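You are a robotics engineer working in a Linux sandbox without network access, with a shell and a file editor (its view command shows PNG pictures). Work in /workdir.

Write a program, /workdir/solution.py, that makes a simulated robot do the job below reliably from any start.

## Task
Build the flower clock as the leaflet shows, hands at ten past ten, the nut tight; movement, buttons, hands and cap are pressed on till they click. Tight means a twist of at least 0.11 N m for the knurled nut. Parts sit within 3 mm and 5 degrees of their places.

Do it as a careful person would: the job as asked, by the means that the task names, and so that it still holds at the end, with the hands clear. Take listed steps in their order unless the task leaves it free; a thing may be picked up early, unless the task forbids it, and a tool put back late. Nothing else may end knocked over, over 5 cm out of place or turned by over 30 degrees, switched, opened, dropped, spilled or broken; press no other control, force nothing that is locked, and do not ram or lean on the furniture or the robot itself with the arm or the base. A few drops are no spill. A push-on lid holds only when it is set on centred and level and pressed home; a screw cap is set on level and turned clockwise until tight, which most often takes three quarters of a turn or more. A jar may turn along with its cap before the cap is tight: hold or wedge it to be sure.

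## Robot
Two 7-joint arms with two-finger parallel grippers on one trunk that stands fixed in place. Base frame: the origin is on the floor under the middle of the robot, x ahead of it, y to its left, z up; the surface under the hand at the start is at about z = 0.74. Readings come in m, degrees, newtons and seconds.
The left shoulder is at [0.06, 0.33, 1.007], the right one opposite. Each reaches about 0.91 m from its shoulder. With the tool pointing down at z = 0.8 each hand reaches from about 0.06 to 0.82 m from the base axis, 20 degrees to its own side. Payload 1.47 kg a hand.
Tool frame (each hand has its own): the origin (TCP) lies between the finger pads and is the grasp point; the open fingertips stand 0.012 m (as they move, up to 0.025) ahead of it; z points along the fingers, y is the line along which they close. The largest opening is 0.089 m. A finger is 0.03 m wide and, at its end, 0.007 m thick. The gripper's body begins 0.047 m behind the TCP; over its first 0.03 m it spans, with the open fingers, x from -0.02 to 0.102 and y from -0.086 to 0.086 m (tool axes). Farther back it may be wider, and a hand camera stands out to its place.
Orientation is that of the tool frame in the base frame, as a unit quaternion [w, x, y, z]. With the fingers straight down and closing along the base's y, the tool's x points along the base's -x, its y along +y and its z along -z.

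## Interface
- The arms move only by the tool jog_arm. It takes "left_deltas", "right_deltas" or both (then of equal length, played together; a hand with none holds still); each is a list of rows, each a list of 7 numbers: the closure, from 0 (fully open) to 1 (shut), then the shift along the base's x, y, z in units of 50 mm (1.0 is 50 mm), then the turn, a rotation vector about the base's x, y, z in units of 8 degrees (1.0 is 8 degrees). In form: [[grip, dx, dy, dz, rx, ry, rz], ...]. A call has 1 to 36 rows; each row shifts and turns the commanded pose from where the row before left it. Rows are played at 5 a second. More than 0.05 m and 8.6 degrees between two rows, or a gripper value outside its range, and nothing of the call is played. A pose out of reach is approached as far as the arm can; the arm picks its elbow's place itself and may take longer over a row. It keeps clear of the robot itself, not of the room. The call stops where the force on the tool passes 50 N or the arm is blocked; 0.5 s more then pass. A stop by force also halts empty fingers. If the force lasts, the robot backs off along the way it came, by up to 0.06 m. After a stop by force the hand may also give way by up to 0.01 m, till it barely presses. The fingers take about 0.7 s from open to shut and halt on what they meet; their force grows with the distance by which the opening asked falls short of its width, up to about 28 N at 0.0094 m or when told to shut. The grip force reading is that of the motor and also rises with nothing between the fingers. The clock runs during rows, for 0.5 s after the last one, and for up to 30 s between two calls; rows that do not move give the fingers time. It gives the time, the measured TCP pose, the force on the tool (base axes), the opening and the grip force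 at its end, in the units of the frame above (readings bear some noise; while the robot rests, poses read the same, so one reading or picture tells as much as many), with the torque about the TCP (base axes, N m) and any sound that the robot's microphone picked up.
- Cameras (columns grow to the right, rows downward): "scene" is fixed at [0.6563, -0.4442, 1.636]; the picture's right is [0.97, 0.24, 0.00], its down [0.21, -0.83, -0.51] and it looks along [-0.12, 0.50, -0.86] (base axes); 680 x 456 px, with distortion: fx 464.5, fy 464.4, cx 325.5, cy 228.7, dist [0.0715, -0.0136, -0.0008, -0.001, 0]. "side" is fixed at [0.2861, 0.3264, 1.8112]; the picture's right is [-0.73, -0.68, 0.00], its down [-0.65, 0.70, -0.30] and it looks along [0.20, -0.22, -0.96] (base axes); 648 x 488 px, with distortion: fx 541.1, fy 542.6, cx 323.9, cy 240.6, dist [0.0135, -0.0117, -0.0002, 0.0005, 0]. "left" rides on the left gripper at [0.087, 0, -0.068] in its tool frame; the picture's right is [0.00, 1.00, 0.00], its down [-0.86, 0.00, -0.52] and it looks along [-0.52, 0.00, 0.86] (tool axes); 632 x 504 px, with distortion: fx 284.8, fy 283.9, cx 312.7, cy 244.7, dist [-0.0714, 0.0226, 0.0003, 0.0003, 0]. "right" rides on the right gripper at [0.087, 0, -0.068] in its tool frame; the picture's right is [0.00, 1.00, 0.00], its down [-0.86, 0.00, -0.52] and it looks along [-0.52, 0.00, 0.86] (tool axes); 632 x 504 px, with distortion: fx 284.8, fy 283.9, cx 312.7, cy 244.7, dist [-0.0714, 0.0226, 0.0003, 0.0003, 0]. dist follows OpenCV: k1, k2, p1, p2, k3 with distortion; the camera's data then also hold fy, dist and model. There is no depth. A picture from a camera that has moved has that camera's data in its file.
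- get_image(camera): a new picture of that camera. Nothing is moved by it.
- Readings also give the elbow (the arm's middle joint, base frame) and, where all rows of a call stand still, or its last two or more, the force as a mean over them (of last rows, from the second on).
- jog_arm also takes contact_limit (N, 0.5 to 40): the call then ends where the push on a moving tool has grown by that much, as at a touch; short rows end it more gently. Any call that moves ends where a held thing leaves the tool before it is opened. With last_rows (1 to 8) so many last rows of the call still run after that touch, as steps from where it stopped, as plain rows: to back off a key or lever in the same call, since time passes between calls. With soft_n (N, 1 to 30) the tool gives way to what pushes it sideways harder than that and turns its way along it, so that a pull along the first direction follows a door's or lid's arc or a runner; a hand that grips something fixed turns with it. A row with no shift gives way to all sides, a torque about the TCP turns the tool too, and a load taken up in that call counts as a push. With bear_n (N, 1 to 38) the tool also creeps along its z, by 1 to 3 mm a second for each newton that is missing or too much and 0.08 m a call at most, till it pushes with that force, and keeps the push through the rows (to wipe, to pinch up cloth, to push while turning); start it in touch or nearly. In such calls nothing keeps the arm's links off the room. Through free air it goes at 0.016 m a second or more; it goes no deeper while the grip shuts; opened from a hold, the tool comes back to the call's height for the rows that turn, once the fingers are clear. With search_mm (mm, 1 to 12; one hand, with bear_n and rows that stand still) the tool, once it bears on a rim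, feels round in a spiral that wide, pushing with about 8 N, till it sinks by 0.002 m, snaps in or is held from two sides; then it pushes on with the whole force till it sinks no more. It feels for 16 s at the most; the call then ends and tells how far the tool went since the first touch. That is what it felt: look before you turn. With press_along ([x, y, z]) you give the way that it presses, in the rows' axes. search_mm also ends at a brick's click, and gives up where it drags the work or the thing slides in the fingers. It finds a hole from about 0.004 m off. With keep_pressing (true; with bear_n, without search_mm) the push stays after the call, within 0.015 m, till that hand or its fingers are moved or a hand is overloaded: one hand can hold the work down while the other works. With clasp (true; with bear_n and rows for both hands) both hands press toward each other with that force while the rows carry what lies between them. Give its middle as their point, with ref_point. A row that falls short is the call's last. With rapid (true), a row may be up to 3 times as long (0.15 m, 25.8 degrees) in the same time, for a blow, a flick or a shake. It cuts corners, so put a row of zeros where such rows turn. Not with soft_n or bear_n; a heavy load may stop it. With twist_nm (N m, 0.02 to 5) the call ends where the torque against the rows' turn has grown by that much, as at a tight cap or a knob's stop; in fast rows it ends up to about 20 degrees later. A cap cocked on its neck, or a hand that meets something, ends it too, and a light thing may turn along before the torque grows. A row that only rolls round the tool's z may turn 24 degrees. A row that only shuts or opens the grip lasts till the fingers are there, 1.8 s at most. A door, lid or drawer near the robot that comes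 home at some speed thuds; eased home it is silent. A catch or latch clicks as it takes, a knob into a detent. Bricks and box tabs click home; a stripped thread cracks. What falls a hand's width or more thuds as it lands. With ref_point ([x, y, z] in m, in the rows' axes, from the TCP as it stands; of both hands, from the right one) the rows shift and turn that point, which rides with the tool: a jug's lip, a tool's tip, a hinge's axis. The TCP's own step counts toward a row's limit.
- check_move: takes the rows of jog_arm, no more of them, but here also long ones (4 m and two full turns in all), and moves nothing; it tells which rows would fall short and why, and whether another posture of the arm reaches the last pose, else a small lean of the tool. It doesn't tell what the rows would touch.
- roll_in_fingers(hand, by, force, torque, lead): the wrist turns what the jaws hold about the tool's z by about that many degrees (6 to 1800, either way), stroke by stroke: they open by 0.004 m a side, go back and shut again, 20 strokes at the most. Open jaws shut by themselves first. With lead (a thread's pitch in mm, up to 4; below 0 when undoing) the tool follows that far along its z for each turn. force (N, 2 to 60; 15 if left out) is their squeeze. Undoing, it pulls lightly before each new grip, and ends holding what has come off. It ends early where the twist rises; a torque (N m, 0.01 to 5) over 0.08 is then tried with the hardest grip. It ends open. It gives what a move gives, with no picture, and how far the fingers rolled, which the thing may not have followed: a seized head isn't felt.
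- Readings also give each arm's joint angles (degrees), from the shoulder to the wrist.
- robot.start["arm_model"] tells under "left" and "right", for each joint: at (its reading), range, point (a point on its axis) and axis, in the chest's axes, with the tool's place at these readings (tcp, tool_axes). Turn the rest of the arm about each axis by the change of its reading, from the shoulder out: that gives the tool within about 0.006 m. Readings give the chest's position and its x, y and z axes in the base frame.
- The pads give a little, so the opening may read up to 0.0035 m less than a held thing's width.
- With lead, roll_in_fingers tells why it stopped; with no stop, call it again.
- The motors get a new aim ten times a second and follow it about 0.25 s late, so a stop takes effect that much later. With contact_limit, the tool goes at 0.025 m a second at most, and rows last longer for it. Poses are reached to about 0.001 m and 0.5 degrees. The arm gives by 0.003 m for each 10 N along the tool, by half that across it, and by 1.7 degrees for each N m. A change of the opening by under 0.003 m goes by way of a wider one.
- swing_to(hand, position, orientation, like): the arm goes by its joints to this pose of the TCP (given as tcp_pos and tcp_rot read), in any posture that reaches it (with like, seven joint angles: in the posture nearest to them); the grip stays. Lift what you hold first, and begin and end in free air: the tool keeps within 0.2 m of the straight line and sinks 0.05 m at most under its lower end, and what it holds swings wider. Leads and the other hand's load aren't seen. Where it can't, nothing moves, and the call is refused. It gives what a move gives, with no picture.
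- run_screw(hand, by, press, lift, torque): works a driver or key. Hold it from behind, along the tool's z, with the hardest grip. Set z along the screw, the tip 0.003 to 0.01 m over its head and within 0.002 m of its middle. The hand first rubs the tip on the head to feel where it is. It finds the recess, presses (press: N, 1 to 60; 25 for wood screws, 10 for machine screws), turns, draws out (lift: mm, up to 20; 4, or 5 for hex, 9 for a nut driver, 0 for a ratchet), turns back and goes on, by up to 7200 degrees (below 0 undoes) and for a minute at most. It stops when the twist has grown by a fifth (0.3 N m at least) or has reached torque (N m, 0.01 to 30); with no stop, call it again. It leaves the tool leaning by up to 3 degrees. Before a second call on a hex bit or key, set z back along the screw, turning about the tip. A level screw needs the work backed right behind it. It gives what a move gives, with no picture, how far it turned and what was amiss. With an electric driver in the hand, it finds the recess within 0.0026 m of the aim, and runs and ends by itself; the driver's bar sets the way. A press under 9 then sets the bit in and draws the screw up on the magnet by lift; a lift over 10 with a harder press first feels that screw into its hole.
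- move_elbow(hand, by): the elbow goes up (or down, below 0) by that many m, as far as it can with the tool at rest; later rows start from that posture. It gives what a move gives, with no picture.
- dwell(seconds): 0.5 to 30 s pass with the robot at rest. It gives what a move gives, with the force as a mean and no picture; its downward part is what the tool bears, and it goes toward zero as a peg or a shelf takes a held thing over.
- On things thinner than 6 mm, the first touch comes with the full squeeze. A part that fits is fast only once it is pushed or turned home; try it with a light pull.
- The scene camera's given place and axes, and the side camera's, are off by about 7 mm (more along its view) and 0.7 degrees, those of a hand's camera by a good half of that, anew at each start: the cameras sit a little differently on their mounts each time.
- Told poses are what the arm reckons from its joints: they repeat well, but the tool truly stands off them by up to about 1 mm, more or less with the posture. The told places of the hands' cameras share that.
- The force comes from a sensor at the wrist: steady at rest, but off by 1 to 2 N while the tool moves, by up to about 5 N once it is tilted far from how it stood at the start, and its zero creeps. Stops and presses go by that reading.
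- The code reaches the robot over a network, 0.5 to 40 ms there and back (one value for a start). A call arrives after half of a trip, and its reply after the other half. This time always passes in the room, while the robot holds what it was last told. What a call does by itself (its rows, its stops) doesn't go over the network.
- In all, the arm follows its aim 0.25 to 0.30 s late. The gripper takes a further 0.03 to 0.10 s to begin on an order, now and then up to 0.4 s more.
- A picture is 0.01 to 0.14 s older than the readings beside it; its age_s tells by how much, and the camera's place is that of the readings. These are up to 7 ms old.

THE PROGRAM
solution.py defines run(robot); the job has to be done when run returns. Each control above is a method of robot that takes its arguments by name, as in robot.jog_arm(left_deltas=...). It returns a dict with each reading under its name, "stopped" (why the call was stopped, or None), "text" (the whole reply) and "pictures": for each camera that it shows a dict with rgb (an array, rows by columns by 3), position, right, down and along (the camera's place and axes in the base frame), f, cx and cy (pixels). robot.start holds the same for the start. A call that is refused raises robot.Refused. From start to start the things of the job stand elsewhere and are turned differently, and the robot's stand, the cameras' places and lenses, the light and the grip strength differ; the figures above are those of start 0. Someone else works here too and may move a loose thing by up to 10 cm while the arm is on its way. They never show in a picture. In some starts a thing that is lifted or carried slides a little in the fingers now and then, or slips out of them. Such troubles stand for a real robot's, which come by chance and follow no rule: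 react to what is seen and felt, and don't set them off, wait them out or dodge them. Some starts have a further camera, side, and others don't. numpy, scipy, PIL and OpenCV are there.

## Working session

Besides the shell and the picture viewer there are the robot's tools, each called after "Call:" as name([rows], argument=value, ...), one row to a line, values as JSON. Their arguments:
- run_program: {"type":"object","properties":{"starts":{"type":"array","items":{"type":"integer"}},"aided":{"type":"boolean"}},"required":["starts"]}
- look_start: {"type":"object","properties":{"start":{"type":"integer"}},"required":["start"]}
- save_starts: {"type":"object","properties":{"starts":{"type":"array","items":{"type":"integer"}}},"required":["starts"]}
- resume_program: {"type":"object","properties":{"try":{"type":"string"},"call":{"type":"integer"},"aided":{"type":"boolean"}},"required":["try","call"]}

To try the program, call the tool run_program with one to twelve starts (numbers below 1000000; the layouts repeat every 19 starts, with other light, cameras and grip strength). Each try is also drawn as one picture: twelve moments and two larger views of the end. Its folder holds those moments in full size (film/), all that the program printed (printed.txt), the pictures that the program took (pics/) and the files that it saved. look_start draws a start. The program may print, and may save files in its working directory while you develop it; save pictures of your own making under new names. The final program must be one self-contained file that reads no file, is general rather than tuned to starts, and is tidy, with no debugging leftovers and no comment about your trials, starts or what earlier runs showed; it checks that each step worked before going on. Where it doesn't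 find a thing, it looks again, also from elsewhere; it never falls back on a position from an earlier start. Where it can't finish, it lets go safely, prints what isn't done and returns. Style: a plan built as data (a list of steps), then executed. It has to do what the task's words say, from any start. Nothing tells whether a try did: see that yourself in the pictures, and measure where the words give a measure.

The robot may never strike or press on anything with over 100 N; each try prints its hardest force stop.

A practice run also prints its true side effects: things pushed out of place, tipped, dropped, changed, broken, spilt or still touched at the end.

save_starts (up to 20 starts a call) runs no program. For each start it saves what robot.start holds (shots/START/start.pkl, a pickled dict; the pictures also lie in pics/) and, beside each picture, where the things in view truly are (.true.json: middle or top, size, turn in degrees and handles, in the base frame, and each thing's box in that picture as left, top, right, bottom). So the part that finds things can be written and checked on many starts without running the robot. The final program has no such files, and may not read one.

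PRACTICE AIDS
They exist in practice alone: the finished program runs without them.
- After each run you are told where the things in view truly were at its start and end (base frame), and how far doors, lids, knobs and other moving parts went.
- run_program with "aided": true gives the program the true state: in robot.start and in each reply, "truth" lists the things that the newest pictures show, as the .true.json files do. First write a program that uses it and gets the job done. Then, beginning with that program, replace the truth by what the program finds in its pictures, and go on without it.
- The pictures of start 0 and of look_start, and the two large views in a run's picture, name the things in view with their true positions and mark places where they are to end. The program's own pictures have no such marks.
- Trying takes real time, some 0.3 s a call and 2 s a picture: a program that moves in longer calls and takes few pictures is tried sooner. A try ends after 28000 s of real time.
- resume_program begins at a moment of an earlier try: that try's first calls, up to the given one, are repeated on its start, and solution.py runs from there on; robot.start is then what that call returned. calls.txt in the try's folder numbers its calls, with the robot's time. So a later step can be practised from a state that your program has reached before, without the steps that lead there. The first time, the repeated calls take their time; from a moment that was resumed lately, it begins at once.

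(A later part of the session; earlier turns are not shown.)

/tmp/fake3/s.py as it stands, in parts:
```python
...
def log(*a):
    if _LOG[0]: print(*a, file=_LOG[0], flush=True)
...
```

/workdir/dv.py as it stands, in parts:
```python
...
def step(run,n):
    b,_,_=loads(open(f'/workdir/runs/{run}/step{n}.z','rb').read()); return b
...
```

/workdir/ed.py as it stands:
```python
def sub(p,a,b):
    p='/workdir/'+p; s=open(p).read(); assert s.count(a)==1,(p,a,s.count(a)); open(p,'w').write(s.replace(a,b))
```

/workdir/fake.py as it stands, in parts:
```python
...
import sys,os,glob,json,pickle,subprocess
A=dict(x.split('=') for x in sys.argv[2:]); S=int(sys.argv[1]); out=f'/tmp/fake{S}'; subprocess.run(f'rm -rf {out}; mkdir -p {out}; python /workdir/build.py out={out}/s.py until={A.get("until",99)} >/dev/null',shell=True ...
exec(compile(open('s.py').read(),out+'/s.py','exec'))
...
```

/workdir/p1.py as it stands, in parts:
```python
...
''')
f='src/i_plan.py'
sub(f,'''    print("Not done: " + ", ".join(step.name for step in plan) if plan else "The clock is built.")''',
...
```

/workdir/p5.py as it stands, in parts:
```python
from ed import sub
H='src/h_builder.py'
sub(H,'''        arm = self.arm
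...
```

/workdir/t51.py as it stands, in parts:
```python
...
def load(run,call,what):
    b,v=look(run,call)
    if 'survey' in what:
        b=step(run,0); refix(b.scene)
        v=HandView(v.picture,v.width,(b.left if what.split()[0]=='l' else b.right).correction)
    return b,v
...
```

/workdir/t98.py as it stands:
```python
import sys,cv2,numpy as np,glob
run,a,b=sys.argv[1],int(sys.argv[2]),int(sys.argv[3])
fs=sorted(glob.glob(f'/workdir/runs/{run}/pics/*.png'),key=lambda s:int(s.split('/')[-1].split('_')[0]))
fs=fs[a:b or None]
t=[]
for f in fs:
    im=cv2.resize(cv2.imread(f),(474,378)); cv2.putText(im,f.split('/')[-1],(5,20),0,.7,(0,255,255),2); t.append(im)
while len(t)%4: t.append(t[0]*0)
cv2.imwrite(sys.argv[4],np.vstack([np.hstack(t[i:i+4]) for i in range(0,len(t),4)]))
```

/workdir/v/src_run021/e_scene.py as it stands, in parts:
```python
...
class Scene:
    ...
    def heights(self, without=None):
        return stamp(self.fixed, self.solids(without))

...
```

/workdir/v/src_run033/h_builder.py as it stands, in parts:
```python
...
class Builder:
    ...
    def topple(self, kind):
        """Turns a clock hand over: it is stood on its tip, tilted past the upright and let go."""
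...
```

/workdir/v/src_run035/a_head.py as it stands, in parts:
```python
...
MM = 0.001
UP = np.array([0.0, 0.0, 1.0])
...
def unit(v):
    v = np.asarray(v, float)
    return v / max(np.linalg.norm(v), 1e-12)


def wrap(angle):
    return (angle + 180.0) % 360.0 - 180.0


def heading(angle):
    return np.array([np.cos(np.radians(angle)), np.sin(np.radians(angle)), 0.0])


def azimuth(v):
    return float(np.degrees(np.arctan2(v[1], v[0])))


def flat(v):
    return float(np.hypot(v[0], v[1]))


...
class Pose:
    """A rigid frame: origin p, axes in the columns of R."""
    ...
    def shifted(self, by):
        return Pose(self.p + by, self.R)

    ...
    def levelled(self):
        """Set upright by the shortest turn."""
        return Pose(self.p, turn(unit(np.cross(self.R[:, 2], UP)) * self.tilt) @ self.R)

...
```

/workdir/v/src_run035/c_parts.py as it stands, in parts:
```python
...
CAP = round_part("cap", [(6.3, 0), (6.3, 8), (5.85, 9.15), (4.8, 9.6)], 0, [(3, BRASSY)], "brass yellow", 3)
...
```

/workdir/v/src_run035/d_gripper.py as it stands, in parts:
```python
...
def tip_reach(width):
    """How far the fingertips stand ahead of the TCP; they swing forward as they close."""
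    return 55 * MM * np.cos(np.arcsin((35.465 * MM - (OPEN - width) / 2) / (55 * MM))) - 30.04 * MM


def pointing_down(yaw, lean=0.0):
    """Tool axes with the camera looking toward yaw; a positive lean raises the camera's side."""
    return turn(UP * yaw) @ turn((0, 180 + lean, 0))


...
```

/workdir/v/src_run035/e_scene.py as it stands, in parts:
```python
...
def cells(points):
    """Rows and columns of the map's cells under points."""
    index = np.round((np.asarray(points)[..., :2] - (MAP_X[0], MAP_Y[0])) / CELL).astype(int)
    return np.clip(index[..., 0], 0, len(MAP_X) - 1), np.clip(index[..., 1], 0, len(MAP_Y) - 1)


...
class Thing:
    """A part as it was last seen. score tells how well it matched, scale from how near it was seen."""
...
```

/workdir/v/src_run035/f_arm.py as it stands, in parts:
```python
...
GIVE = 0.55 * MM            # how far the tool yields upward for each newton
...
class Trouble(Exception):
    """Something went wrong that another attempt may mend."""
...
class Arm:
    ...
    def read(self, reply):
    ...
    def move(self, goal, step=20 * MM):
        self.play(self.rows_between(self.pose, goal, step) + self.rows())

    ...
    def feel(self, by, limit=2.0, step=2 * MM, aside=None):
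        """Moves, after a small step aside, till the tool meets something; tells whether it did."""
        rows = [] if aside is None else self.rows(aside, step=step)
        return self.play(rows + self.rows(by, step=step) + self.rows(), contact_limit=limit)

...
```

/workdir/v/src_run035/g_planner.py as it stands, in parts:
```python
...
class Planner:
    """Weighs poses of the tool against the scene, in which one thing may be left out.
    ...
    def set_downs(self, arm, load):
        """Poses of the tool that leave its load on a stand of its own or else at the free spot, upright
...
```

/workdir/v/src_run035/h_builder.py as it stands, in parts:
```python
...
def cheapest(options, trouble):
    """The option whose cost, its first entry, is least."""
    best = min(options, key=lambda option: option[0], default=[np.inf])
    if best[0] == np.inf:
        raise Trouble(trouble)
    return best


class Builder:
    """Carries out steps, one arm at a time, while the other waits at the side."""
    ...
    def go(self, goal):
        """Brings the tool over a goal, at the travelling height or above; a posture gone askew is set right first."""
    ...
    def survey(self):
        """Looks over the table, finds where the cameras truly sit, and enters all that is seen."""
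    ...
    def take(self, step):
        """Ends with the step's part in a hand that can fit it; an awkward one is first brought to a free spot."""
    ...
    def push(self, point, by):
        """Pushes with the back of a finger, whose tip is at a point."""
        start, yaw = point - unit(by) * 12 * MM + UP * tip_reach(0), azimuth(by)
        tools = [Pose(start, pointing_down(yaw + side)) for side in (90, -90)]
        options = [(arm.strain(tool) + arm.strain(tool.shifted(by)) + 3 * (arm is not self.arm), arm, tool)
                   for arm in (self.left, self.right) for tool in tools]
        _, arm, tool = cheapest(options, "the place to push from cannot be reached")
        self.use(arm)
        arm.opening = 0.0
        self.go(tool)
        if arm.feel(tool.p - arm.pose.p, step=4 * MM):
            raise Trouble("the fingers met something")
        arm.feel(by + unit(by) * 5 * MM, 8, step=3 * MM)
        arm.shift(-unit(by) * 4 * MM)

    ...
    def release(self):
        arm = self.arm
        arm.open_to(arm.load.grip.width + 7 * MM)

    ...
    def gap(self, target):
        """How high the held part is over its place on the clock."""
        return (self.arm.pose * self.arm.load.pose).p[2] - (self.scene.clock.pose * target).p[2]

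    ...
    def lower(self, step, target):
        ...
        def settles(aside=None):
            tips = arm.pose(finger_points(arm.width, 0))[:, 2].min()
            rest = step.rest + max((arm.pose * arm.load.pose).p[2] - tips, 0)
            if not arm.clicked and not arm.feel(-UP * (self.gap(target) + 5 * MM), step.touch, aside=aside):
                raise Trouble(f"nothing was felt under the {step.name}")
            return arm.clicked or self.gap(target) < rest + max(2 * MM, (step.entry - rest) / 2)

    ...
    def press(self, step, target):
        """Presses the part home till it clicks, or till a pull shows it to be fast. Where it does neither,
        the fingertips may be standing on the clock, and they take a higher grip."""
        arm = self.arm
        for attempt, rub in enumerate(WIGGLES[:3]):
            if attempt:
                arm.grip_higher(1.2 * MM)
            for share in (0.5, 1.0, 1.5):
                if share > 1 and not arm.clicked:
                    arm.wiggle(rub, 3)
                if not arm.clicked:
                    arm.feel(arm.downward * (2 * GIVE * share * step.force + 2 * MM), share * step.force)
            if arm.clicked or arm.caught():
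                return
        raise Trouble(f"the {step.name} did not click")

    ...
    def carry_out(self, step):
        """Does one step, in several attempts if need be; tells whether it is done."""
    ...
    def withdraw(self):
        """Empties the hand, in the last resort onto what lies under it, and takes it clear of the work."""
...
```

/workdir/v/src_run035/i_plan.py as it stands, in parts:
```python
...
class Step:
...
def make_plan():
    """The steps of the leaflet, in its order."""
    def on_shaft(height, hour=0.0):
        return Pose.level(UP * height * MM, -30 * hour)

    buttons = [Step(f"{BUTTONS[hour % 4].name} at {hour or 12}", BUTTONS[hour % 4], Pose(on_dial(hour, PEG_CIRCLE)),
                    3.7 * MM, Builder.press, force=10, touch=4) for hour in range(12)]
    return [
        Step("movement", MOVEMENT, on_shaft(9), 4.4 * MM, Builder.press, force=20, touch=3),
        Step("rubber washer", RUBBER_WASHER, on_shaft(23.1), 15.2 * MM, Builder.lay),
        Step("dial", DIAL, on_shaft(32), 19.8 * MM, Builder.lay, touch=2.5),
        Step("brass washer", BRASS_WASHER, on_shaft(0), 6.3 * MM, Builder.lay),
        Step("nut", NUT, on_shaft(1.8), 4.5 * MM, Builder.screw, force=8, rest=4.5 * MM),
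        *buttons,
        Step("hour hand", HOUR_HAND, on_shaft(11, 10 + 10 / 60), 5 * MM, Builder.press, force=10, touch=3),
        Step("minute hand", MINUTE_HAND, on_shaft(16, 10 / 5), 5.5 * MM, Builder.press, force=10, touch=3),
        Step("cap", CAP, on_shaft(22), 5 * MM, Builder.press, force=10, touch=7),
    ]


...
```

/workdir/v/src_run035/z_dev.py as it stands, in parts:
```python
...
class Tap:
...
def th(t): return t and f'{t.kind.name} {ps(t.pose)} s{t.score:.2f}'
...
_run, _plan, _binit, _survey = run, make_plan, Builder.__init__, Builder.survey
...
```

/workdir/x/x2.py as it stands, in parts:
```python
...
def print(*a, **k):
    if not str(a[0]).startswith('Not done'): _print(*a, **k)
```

View /workdir/v/a.png

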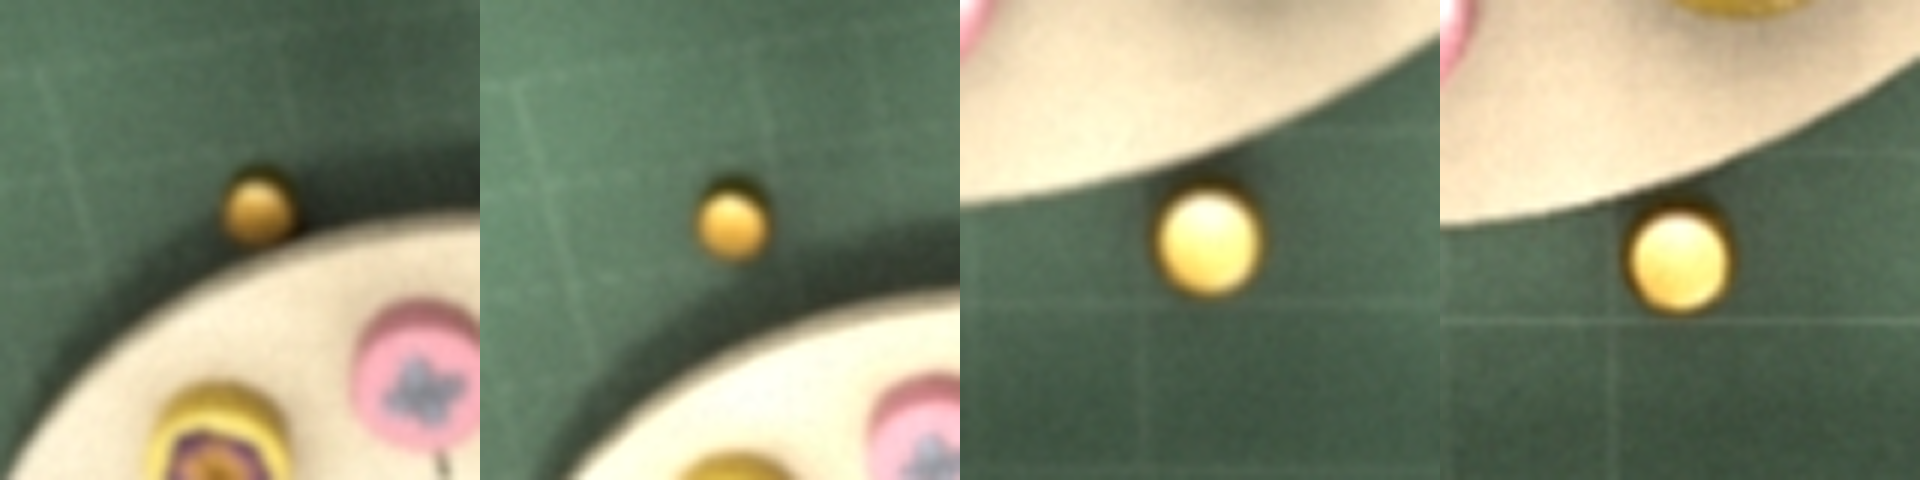

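```bash
cd /workdir && grep -l "push\." runs/*/log.txt | head; grep -h "free.push" runs/*/log.txt | cut -c1-220 | head -20; echo; grep -c "grip_higher" runs/0[23]*/log.txt | grep -v ":0" | head -20; cat ed.py; ls x
```

```text
runs/024_start0/log.txt
runs/024_start1/log.txt
runs/028_start45/log.txt
runs/032_start12/log.txt
486 770s l free.push.go.travel 3r d(-0.6 0.5 -68.6) a0  -> (498.8 -18.7 841.8) F[0.2, 0.6, -0.6] Tz0.0 w0.0 g19.4 q6,-24  
487 774s l take.free.push.feel 14r d(0.1 0.3 -48.3) a0 {'contact_limit': 2.0} -> (498.8 -19.3 793.0) F[-0.5, 0.2, -0.3] Tz0.01 w0.0 g19.3 q6,-24  
488 777s l take.free.push.feel 13r d(30.1 14.2 0.0) a0 {'contact_limit': 8} -> (529.6 -5.4 797.3) F[-2.5, 0.7, 6.1] Tz0.01 w0.0 g19.9 q5,-27  
489 778s l take.free.push.shift 2r d(-3.6 -1.7 0.0) a0  -> (527.6 -5.8 797.0) F[0.3, 1.7, 5.3] Tz0.01 w0.0 g19.6 q5,-26  
292 503s r free.push.go.travel 14r d(2.8 10.0 -2.6) a84  -> (556.5 -89.5 840.5) F[0.1, -0.5, 0.0] Tz0.0 w0.0 g22.5 q0,17  
293 506s r take.free.push.feel 13r d(-0.4 -0.4 -47.3) a0 {'contact_limit': 2.0} -> (555.9 -89.8 793.0) F[0.0, -0.6, 0.0] Tz0.0 w0.0 g22.4 q0,17  
294 508s r take.free.push.feel 8r d(-3.0 19.5 0.0) a0 {'contact_limit': 8} -> (553.4 -70.1 793.3) F[0.2, -0.3, -0.2] Tz0.0 w0.0 g22.9 q1,19  
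295 509s r take.free.push.shift 2r d(0.6 -4.0 0.0) a0  -> (554.1 -74.2 793.2) F[0.3, 0.0, -0.6] Tz0.01 w0.0 g22.6 q1,19  

runs/031_start68/log.txt:3
runs/032_start12/log.txt:3
runs/032_start33/log.txt:42
runs/033_start20/log.txt:3
runs/034_start13/log.txt:9
runs/034_start14/log.txt:6
def sub(p,a,b):
    p='/workdir/'+p; s=open(p).read(); assert s.count(a)==1,(p,a,s.count(a)); open(p,'w').write(s.replace(a,b))
x1.py
x2.py
x3.py
x4.py
x5.py
```

```bash
cd /workdir && python - <<'E'
import glob,re,collections
G=collections.defaultdict(list)
for f in glob.glob('runs/03[01]_*/log.txt')+glob.glob('runs/02[89]_*/log.txt'):
    st=None; L=open(f).read().split('\n')
    for i,l in enumerate(L):
        if l.startswith('=== step'): st=re.sub(r' at \d+|\w+ (?=button)','',' '.join(l.split()[3:-3]))
        if 'settles.feel' in l and ' gap ' in L[i+1]:
            g=float(L[i+1].split(':')[1].split()[0]); nxt=L[i+2]
            G[st,'seated' if ('press' in nxt or 'release' in nxt or 'screw' in nxt or 'gap' in nxt and 'screw' in L[i+3]) else 'high'].append(g)
import numpy as np
for k in sorted(G): a=np.array(G[k]); print(k,len(a),np.percentile(a,[0,5,50,95,100]).round(1))
E
```

```text
('brass washer', 'high') 4 [5.1 5.1 6.7 8.3 8.3]
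('brass washer', 'seated') 23 [1.8 2.  2.7 3.5 3.5]
('button', 'high') 4 [2.1 2.1 2.7 3.2 3.2]
('cap', 'high') 10 [2.8 2.8 3.4 4.1 4.4]
('cap', 'seated') 13 [-0.5 -0.4  0.5  0.9  1.1]
('dial', 'high') 1 [12.5 12.5 12.5 12.5 12.5]
('dial', 'seated') 25 [-1.3 -0.9 -0.3  0.2  0.5]
('hour hand', 'high') 9 [2.9 3.6 4.8 5.1 5.1]
('hour hand', 'seated') 1 [-1.3 -1.3 -1.3 -1.3 -1.3]
('minute hand', 'high') 14 [2.9 3.  5.2 6.1 7. ]
('movement', 'high') 5 [2.6 2.7 3.  3.7 3.8]
('movement', 'seated') 20 [0.1 0.1 1.1 2.1 2.2]
('nut', 'high') 1 [8.5 8.5 8.5 8.5 8.5]
('nut', 'seated') 17 [3.8 4.  4.2 4.4 4.4]
('rubber washer', 'high') 1 [14.4 14.4 14.4 14.4 14.4]
('rubber washer', 'seated') 26 [5.5 5.6 6.3 7.  7.4]
```

```bash
cd /workdir && cat > p6.py <<'E'
from ed import sub
B='src/h_builder.py'
sub(B,'''        """Pushes with the back of a finger, whose tip is at a point."""
        start, yaw = point - unit(by) * 12 * MM + UP * tip_reach(0), azimuth(by)
        tools = [Pose(start, pointing_down(yaw + side)) for side in (90, -90)]
''','''        """Pushes with the edge of the shut fingers, whose tips reach down to a point."""
        start, yaw = point - unit(by) * 22 * MM + UP * tip_reach(0), azimuth(by)
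        tools = [Pose(start, pointing_down(yaw + side)) for side in (0, 180)]
''')
sub(B,'''        if arm.feel(tool.p - arm.pose.p, step=4 * MM):
            raise Trouble("the fingers met something")''','''        if arm.feel(tool.p - arm.pose.p, step=4 * MM) and arm.pose.p[2] > tool.p[2] + 5 * MM:
            raise Trouble("the fingers met something")''')
sub(B,'''            if not arm.clicked and not arm.feel(-UP * (self.gap(target) + 5 * MM), step.touch, aside=aside):
''','''            depth = self.gap(target) + 4 * MM + GIVE * step.touch
            if not arm.clicked and not arm.feel(-UP * depth, step.touch, aside=aside):
''')
sub(B,'''        the fingertips may be standing on the clock, and they take a higher grip."""''','''        the fingertips may be standing on the clock, and they take a higher grip; not on the cap, which would topple."""''')
sub(B,'''            if attempt:
                arm.grip_higher''','''            if attempt and step.kind is not CAP:
                arm.grip_higher''')
sub('src/i_plan.py','on_shaft(22), 5 * MM','on_shaft(22), 4 * MM')
E
PYTHONPATH=. python p6.py; awk 'length>120' src/[a-i]*.py; grep -B14 -A12 -m1 "grip_higher" runs/031_start68/log.txt | cut -c1-200; grep -n "get_image" runs/035_start75/calls.txt | wc -l; python - <<'E'
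import glob
for s in (75,78,70):
    fs=sorted(glob.glob(f'/workdir/runs/035_start{s}/pics/*.png'),key=lambda s:int(s.split('/')[-1].split('_')[0])); print(s,len(fs))
E
```

```text
   gap 0.0s: 2.9 off (0.1 0.4 2.9)
465 766s r lower.wiggle.shift 2r d(-0.3 -0.2 -1.6) a0  -> (649.2 65.2 820.7) F[-0.6, -1.6, 2.1] Tz-0.01 w14.8 g28.4 q39,-7  
466 773s r lower.wiggle.weave 32r d(-0.0 0.0 0.0) a0 {'contact_limit': 5} -> (649.1 64.9 819.4) F[0.8, -1.3, -0.9] Tz-0.01 w14.8 g28.1 q39,-7  
   gap 0.0s: 1.6 off (0.2 0.4 1.6)
467 774s r lower.settles.feel 5r d(0.0 0.0 -6.4) a0 {'contact_limit': 3} -> (649.0 65.1 816.5) F[0.2, -0.8, 0.0] Tz0.0 w14.8 g28.0 q39,-7 stopped in row 5 (right hand): the force on the tool changed 
   gap 0.0s: -1.3 off (0.0 0.5 -1.3)
468 776s r press.feel 5r d(-1.4 -0.9 -7.5) a0 {'contact_limit': 5.0} -> (648.9 65.0 816.5) F[0.4, -0.4, 0.1] Tz0.0 w14.8 g27.9 q39,-7 stopped in row 4 (right hand): the force on the tool changed 
469 778s r press.feel 8r d(-2.4 -1.6 -13.0) a0 {'contact_limit': 10.0} -> (648.8 65.0 816.5) F[0.0, -0.7, 0.2] Tz-0.01 w14.8 g27.8 q39,-7 stopped in row 6 (right hand): the force on the tool changed 
470 779s r press.wiggle.shift 2r d(-0.3 -0.2 -1.6) a0  -> (648.9 65.0 816.4) F[-0.5, -1.2, 2.3] Tz0.0 w14.8 g27.9 q39,-7  
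471 786s r press.wiggle.weave 32r d(-0.0 0.0 0.0) a0 {'contact_limit': 5} -> (648.9 65.0 816.4) F[-0.4, -1.0, 2.4] Tz-0.01 w14.8 g27.8 q38,-7  
472 788s r press.feel 11r d(-3.4 -2.3 -18.5) a0 {'contact_limit': 15.0} -> (648.8 64.9 816.5) F[0.5, -0.2, 0.6] Tz0.0 w14.8 g28.0 q38,-7 stopped in row 8 (right hand): the force on the tool changed 
473 789s r press.caught.ease.shift 2r d(0.2 0.1 0.8) a0  -> (648.8 64.9 816.5) F[0.5, -0.3, 0.0] Tz0.0 w14.8 g27.8 q38,-7  
474 790s r press.caught 4r d(0.0 0.0 3.0) a0  -> (649.7 65.5 819.7) F[-0.2, -1.0, -0.5] Tz-0.01 w14.8 g28.0 q38,-7  
475 791s r press.caught.shift 2r d(0.0 0.0 -3.0) a0  -> (649.5 65.2 816.9) F[-0.4, -0.7, 0.3] Tz0.01 w14.8 g28.2 q38,-7  
476 792s r press.grip_higher.open_to 1r d(0.0 0.0 0.0) a0  -> (649.5 65.1 816.6) F[0.1, -0.4, -0.8] Tz0.0 w20.3 g0.0 q38,-7  
477 793s r press.grip_higher.shift 2r d(0.0 0.0 1.2) a0  -> (649.6 65.3 818.0) F[0.3, -0.7, -0.8] Tz0.0 w20.3 g0.1 q38,-7  
478 794s r press.grip_higher.close_on 1r d(0.0 0.0 0.0) a0  -> (649.6 65.3 818.0) F[0.2, -0.4, -0.8] Tz-0.01 w14.0 g27.5 q38,-7  
479 796s r press.feel 5r d(-1.4 -0.9 -7.5) a0 {'contact_limit': 5.0} -> (649.3 65.3 816.2) F[1.0, 0.3, -0.8] Tz0.0 w14.0 g27.9 q38,-7 stopped in row 5 (right hand): the force on the tool changed snap
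480 796s r release.open_to 1r d(0.0 0.0 0.0) a0  -> (649.2 65.3 816.1) F[0.3, -0.4, -0.8] Tz-0.01 w20.9 g0.1 q38,-7  
481 798s r on_seat.go.travel 4r d(0.0 0.0 26.2) a0  -> (649.3 65.1 842.4) F[0.7, -0.4, -0.5] Tz0.0 w20.9 g0.2 q38,-8  
482 r on_seat.look get_image #102
   see_clock 0.1s: True (651.8 66.0 781.6) y-3.0 t0.4 [sup 0.95 n1235 b-0.12]
   seen_at 0.1s: hour hand (651.0 65.9 792.1) y53.0 t0.4 s0.97 miss (-0.5 0.5 -0.5) y1.0 t0.0 [sup 0.97 n94 b-0.07]
=== step 18 minute hand after call 482
   plan_grasp 0.0s: minute hand (766.3 -206.3 757.1) y-90.0 t0.0 s0.98: right grip (766.3 -206.3 782.9) yaw -90 lean 0 in(-0.0 -0.0 25.7) ground True play 0.006
483 801s r inspect.look_from.go.travel 10r d(115.9 -271.7 1.6) a20  -> (765.2 -206.5 844.3) F[0.2, -0.6, -0.1] Tz0.0 w88.7 g0.1 q49,-44  
484 r take.inspect.look_from.look get_image #103
107
75 111
78 108
70 109
```

```bash
cd /workdir && python t98.py 035_start75 -50 -34 v/a.png; python t98.py 035_start78 -68 -56 v/b.png
```

```text
(no output)
```

View /workdir/v/a.png

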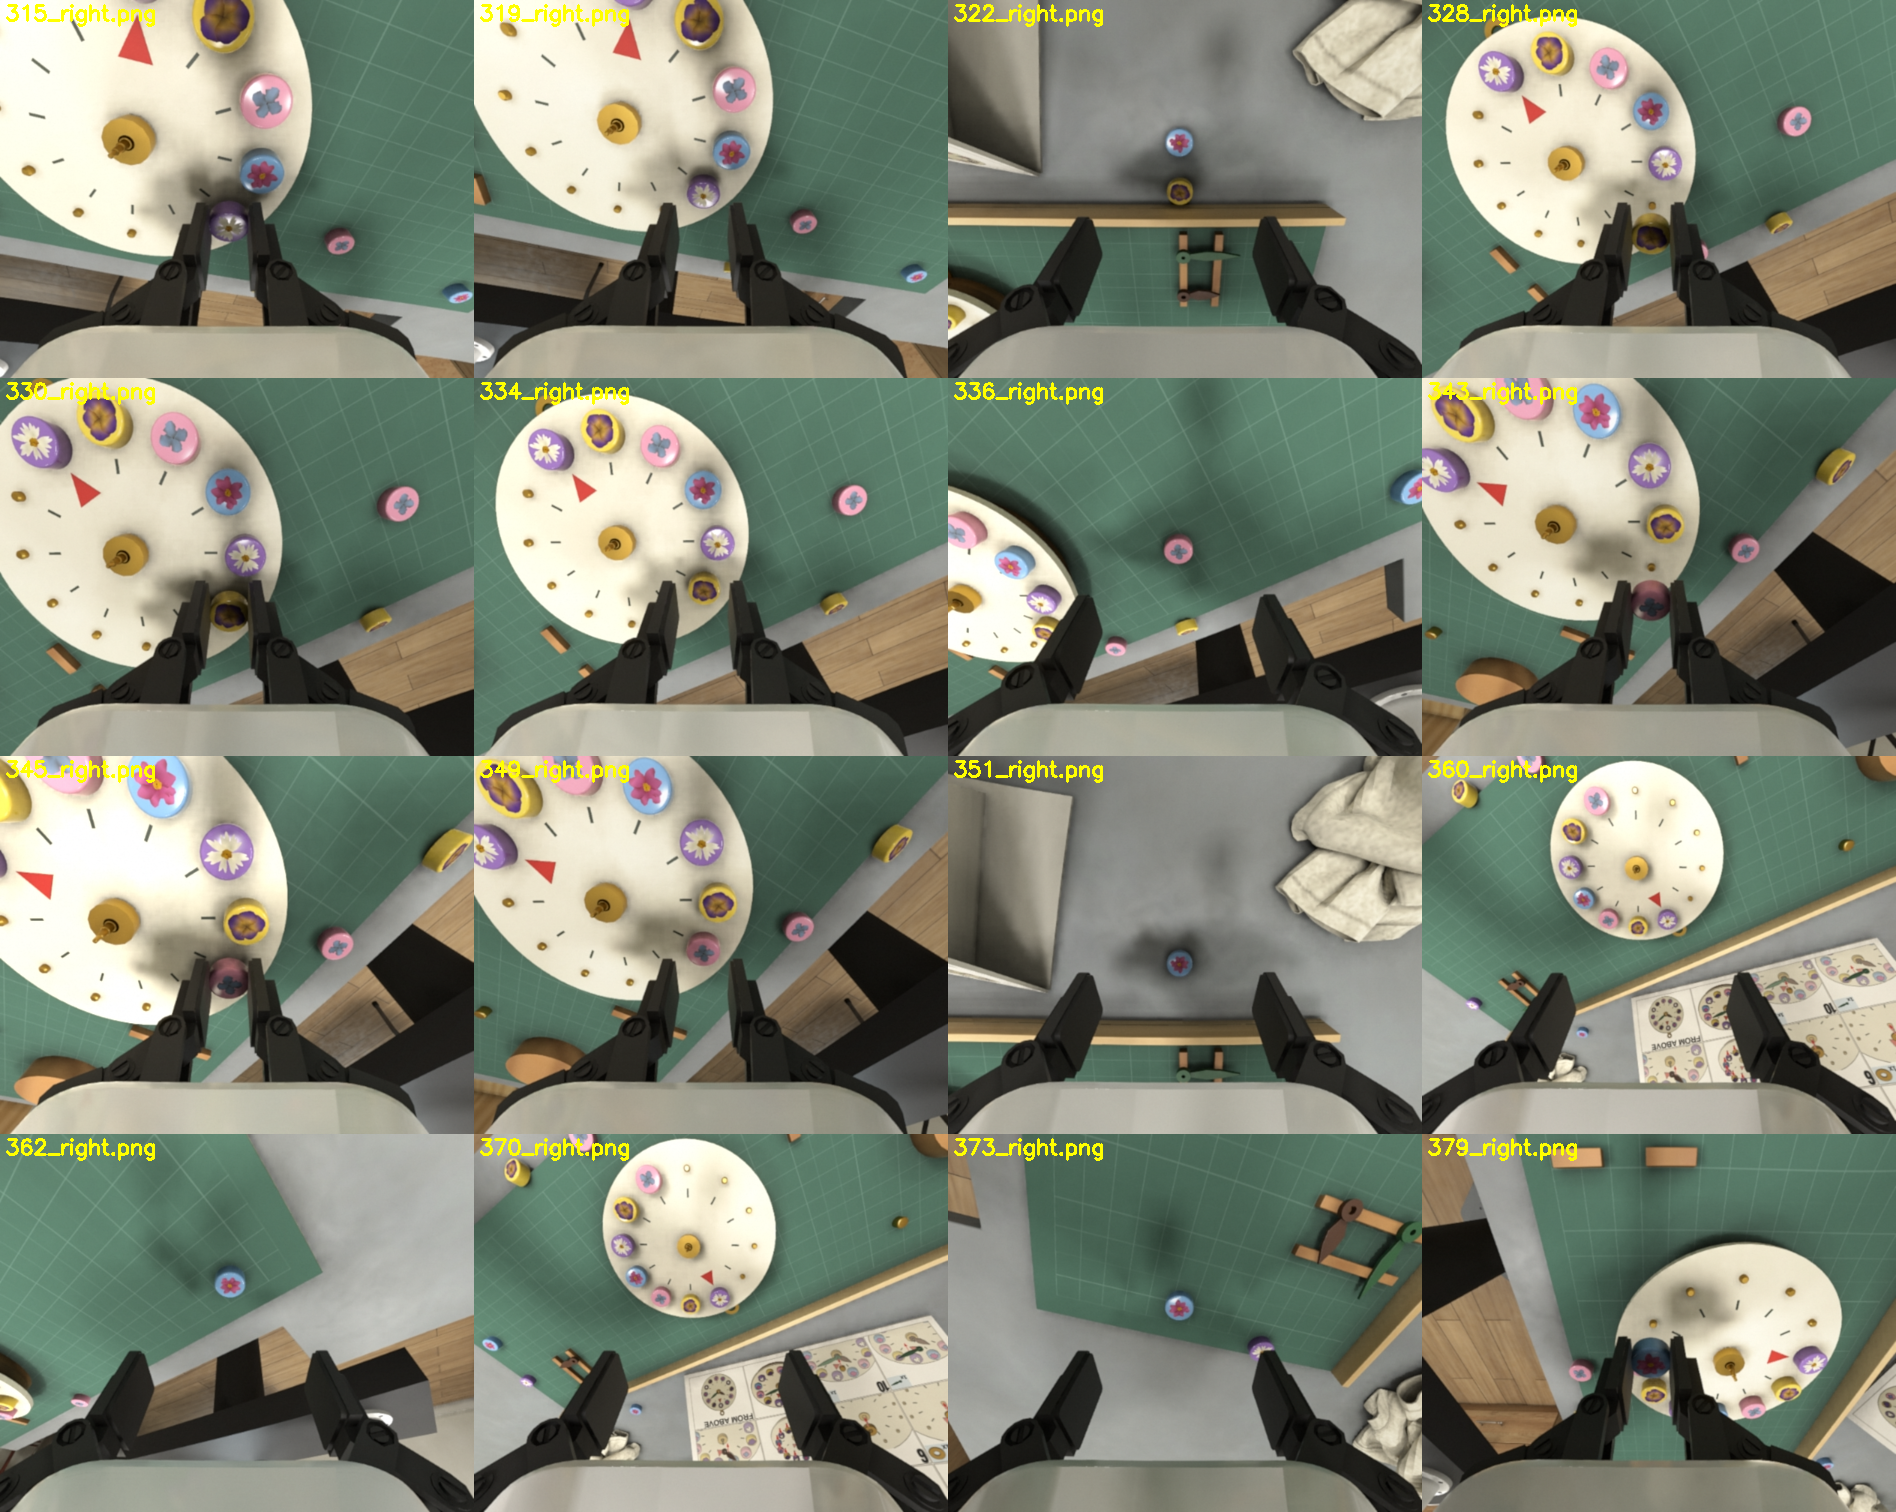

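```bash
cd /workdir && cat > x/x6.py <<'E'

# ---- experiment: parts at the rim; cap misjudged in the fingers
_call = Tap.__getattr__
_T0 = time.time()
def _ga(s, name):
    if time.time() - _T0 > 1150: raise KeyboardInterrupt
    return _call(s, name)
Tap.__getattr__ = _ga
def _at_rim(b, step, rng, avoid):
    b.searches = b.set_downs = 0; b.take(step)
    c = b.scene.clock.pose.p; pl = Planner(b.scene)
    for _ in range(200):
        a = rng.uniform(0, 360); p = c + heading(a) * rng.uniform(97, 101) * MM; p[2] = b.scene.mat_height
        if abs(wrap(a)) < 35 or any(not 60 < abs(wrap(a - x)) for x in avoid): continue
        if any(flat(t.middle - p) < 50 * MM for t in b.scene.things) or pl.heights[cells(p)] > p[2] + 1e-4: continue
        pl.__dict__['free_spot'] = p
        ways = [(cost + 50 * (tool.p[2] - tool(b.arm.load.pose.p)[2] < 0) + 1e4 * (tool(b.arm.load.pose.p)[2] - p[2]) + 180 - tool.tilt, tool) for cost, tool in pl.set_downs(b.arm, b.arm.load)]
        if ways and min(w[0] for w in ways) < 12: break
    tool = cheapest(ways, 'none')[1]; arm = b.arm; load = arm.load
    b.go(tool); arm.move(tool.shifted(UP * 30 * MM)); arm.feel(-UP * 36 * MM, step=3 * MM)
    t = Thing(load.kind, (arm.pose * load.pose).levelled(), score=2.0); b.release(); b.scene.things.append(t); b.go(tool)
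    log('   AT RIM', th(t)); return a
def _exp(robot):
    plan = _plan(); b = Builder(robot, plan)
    try:
        b.survey()
        rng = np.random.default_rng(int(abs(b.scene.board.p[:2]).sum() * 1e7))
        def do(*steps):
            for i in steps:
                r = b.carry_out(plan[i])
                if not r or i in (5, 19): print('step', i, r, 'clock moved', round(flat(b.scene.clock.pose.p - b.clock_home) / MM))
        do(0, 1)
        a = _at_rim(b, plan[19], rng, [])
        _at_rim(b, plan[5], rng, [a])
        do(2)
        keep, err = Builder.bring, [rng.choice([-2, -1.3, 1.3, 2])]
        def bring(s, step):
            if step.kind is CAP and err:
                e = err.pop(); print('error', e); l = s.arm.load
                l.pose = l.as_taken = l.pose.shifted(UP * e * MM)
            return keep(s, step)
        Builder.bring = bring
        do(19, 5)
        b.withdraw()
    except KeyboardInterrupt: print('cut')
    except Trouble as e: print('setup', e)
_run = _exp
E
cat build.py; python build.py exp=x/x6.py; sed -n '/^for x in\|exec(\|^run(\|^f=\|^r=/p' fake.py | head; sed -e 's#until={A.get("until",99)}#exp=x/x6.py#' fake.py > fake6.py; timeout 200 python fake6.py 3 2>&1 | tail; grep "AT RIM\|push" /tmp/fake3/log.txt | cut -c1-160
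```

```text
"""python build.py [final] [until=N] [resume=runs/xxx:step]"""
import sys,glob,base64,zlib,re
a=dict(x.split('=') if '=' in x else (x,1) for x in sys.argv[1:])
src=''.join(open(f).read() for f in sorted(glob.glob('/workdir/src/[a-y]_*.py')))
if 'final' not in a:
    d=open('/workdir/src/z_dev.py').read()
    if 'until' in a: d=d.replace('UNTIL = 99','UNTIL = '+a['until'])
    if 'inject' in a: d=d.replace('INJECT = {}','INJECT = {'+a['inject']+'}')
    if 'resume' in a:
        r,s=a['resume'].split(':'); 
        f=[f for f in (f'{r}/st/step{s}.z',f'{r}/step{s}.z') if glob.glob(f)][0]
        d=d.replace('RESUME = None','RESUME = '+repr(base64.b64encode(open(f,'rb').read())))
        print([l for l in open(r+'/log.txt') if l.startswith(f'=== step {s} ')])
    src+=d
    if 'exp' in a: src+=open(a['exp']).read()
compile(src,'solution.py','exec'); open(a.get('out','/workdir/solution.py'),'w').write(src); print(len(src.splitlines()),'lines')
2279 lines
exec(compile(open('s.py').read(),out+'/s.py','exec'))
added blue button
added cap
true board [0.65 0.07 0.75]
setup the purple button could not be taken
sim 290s real 44s cpu 45s calls 208 pics 42 0:38 1:42
fast 1 thread 4.5
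   AT RIM cap (563.7 131.4 750.4) y-10.0 t0.0 s2.00
```

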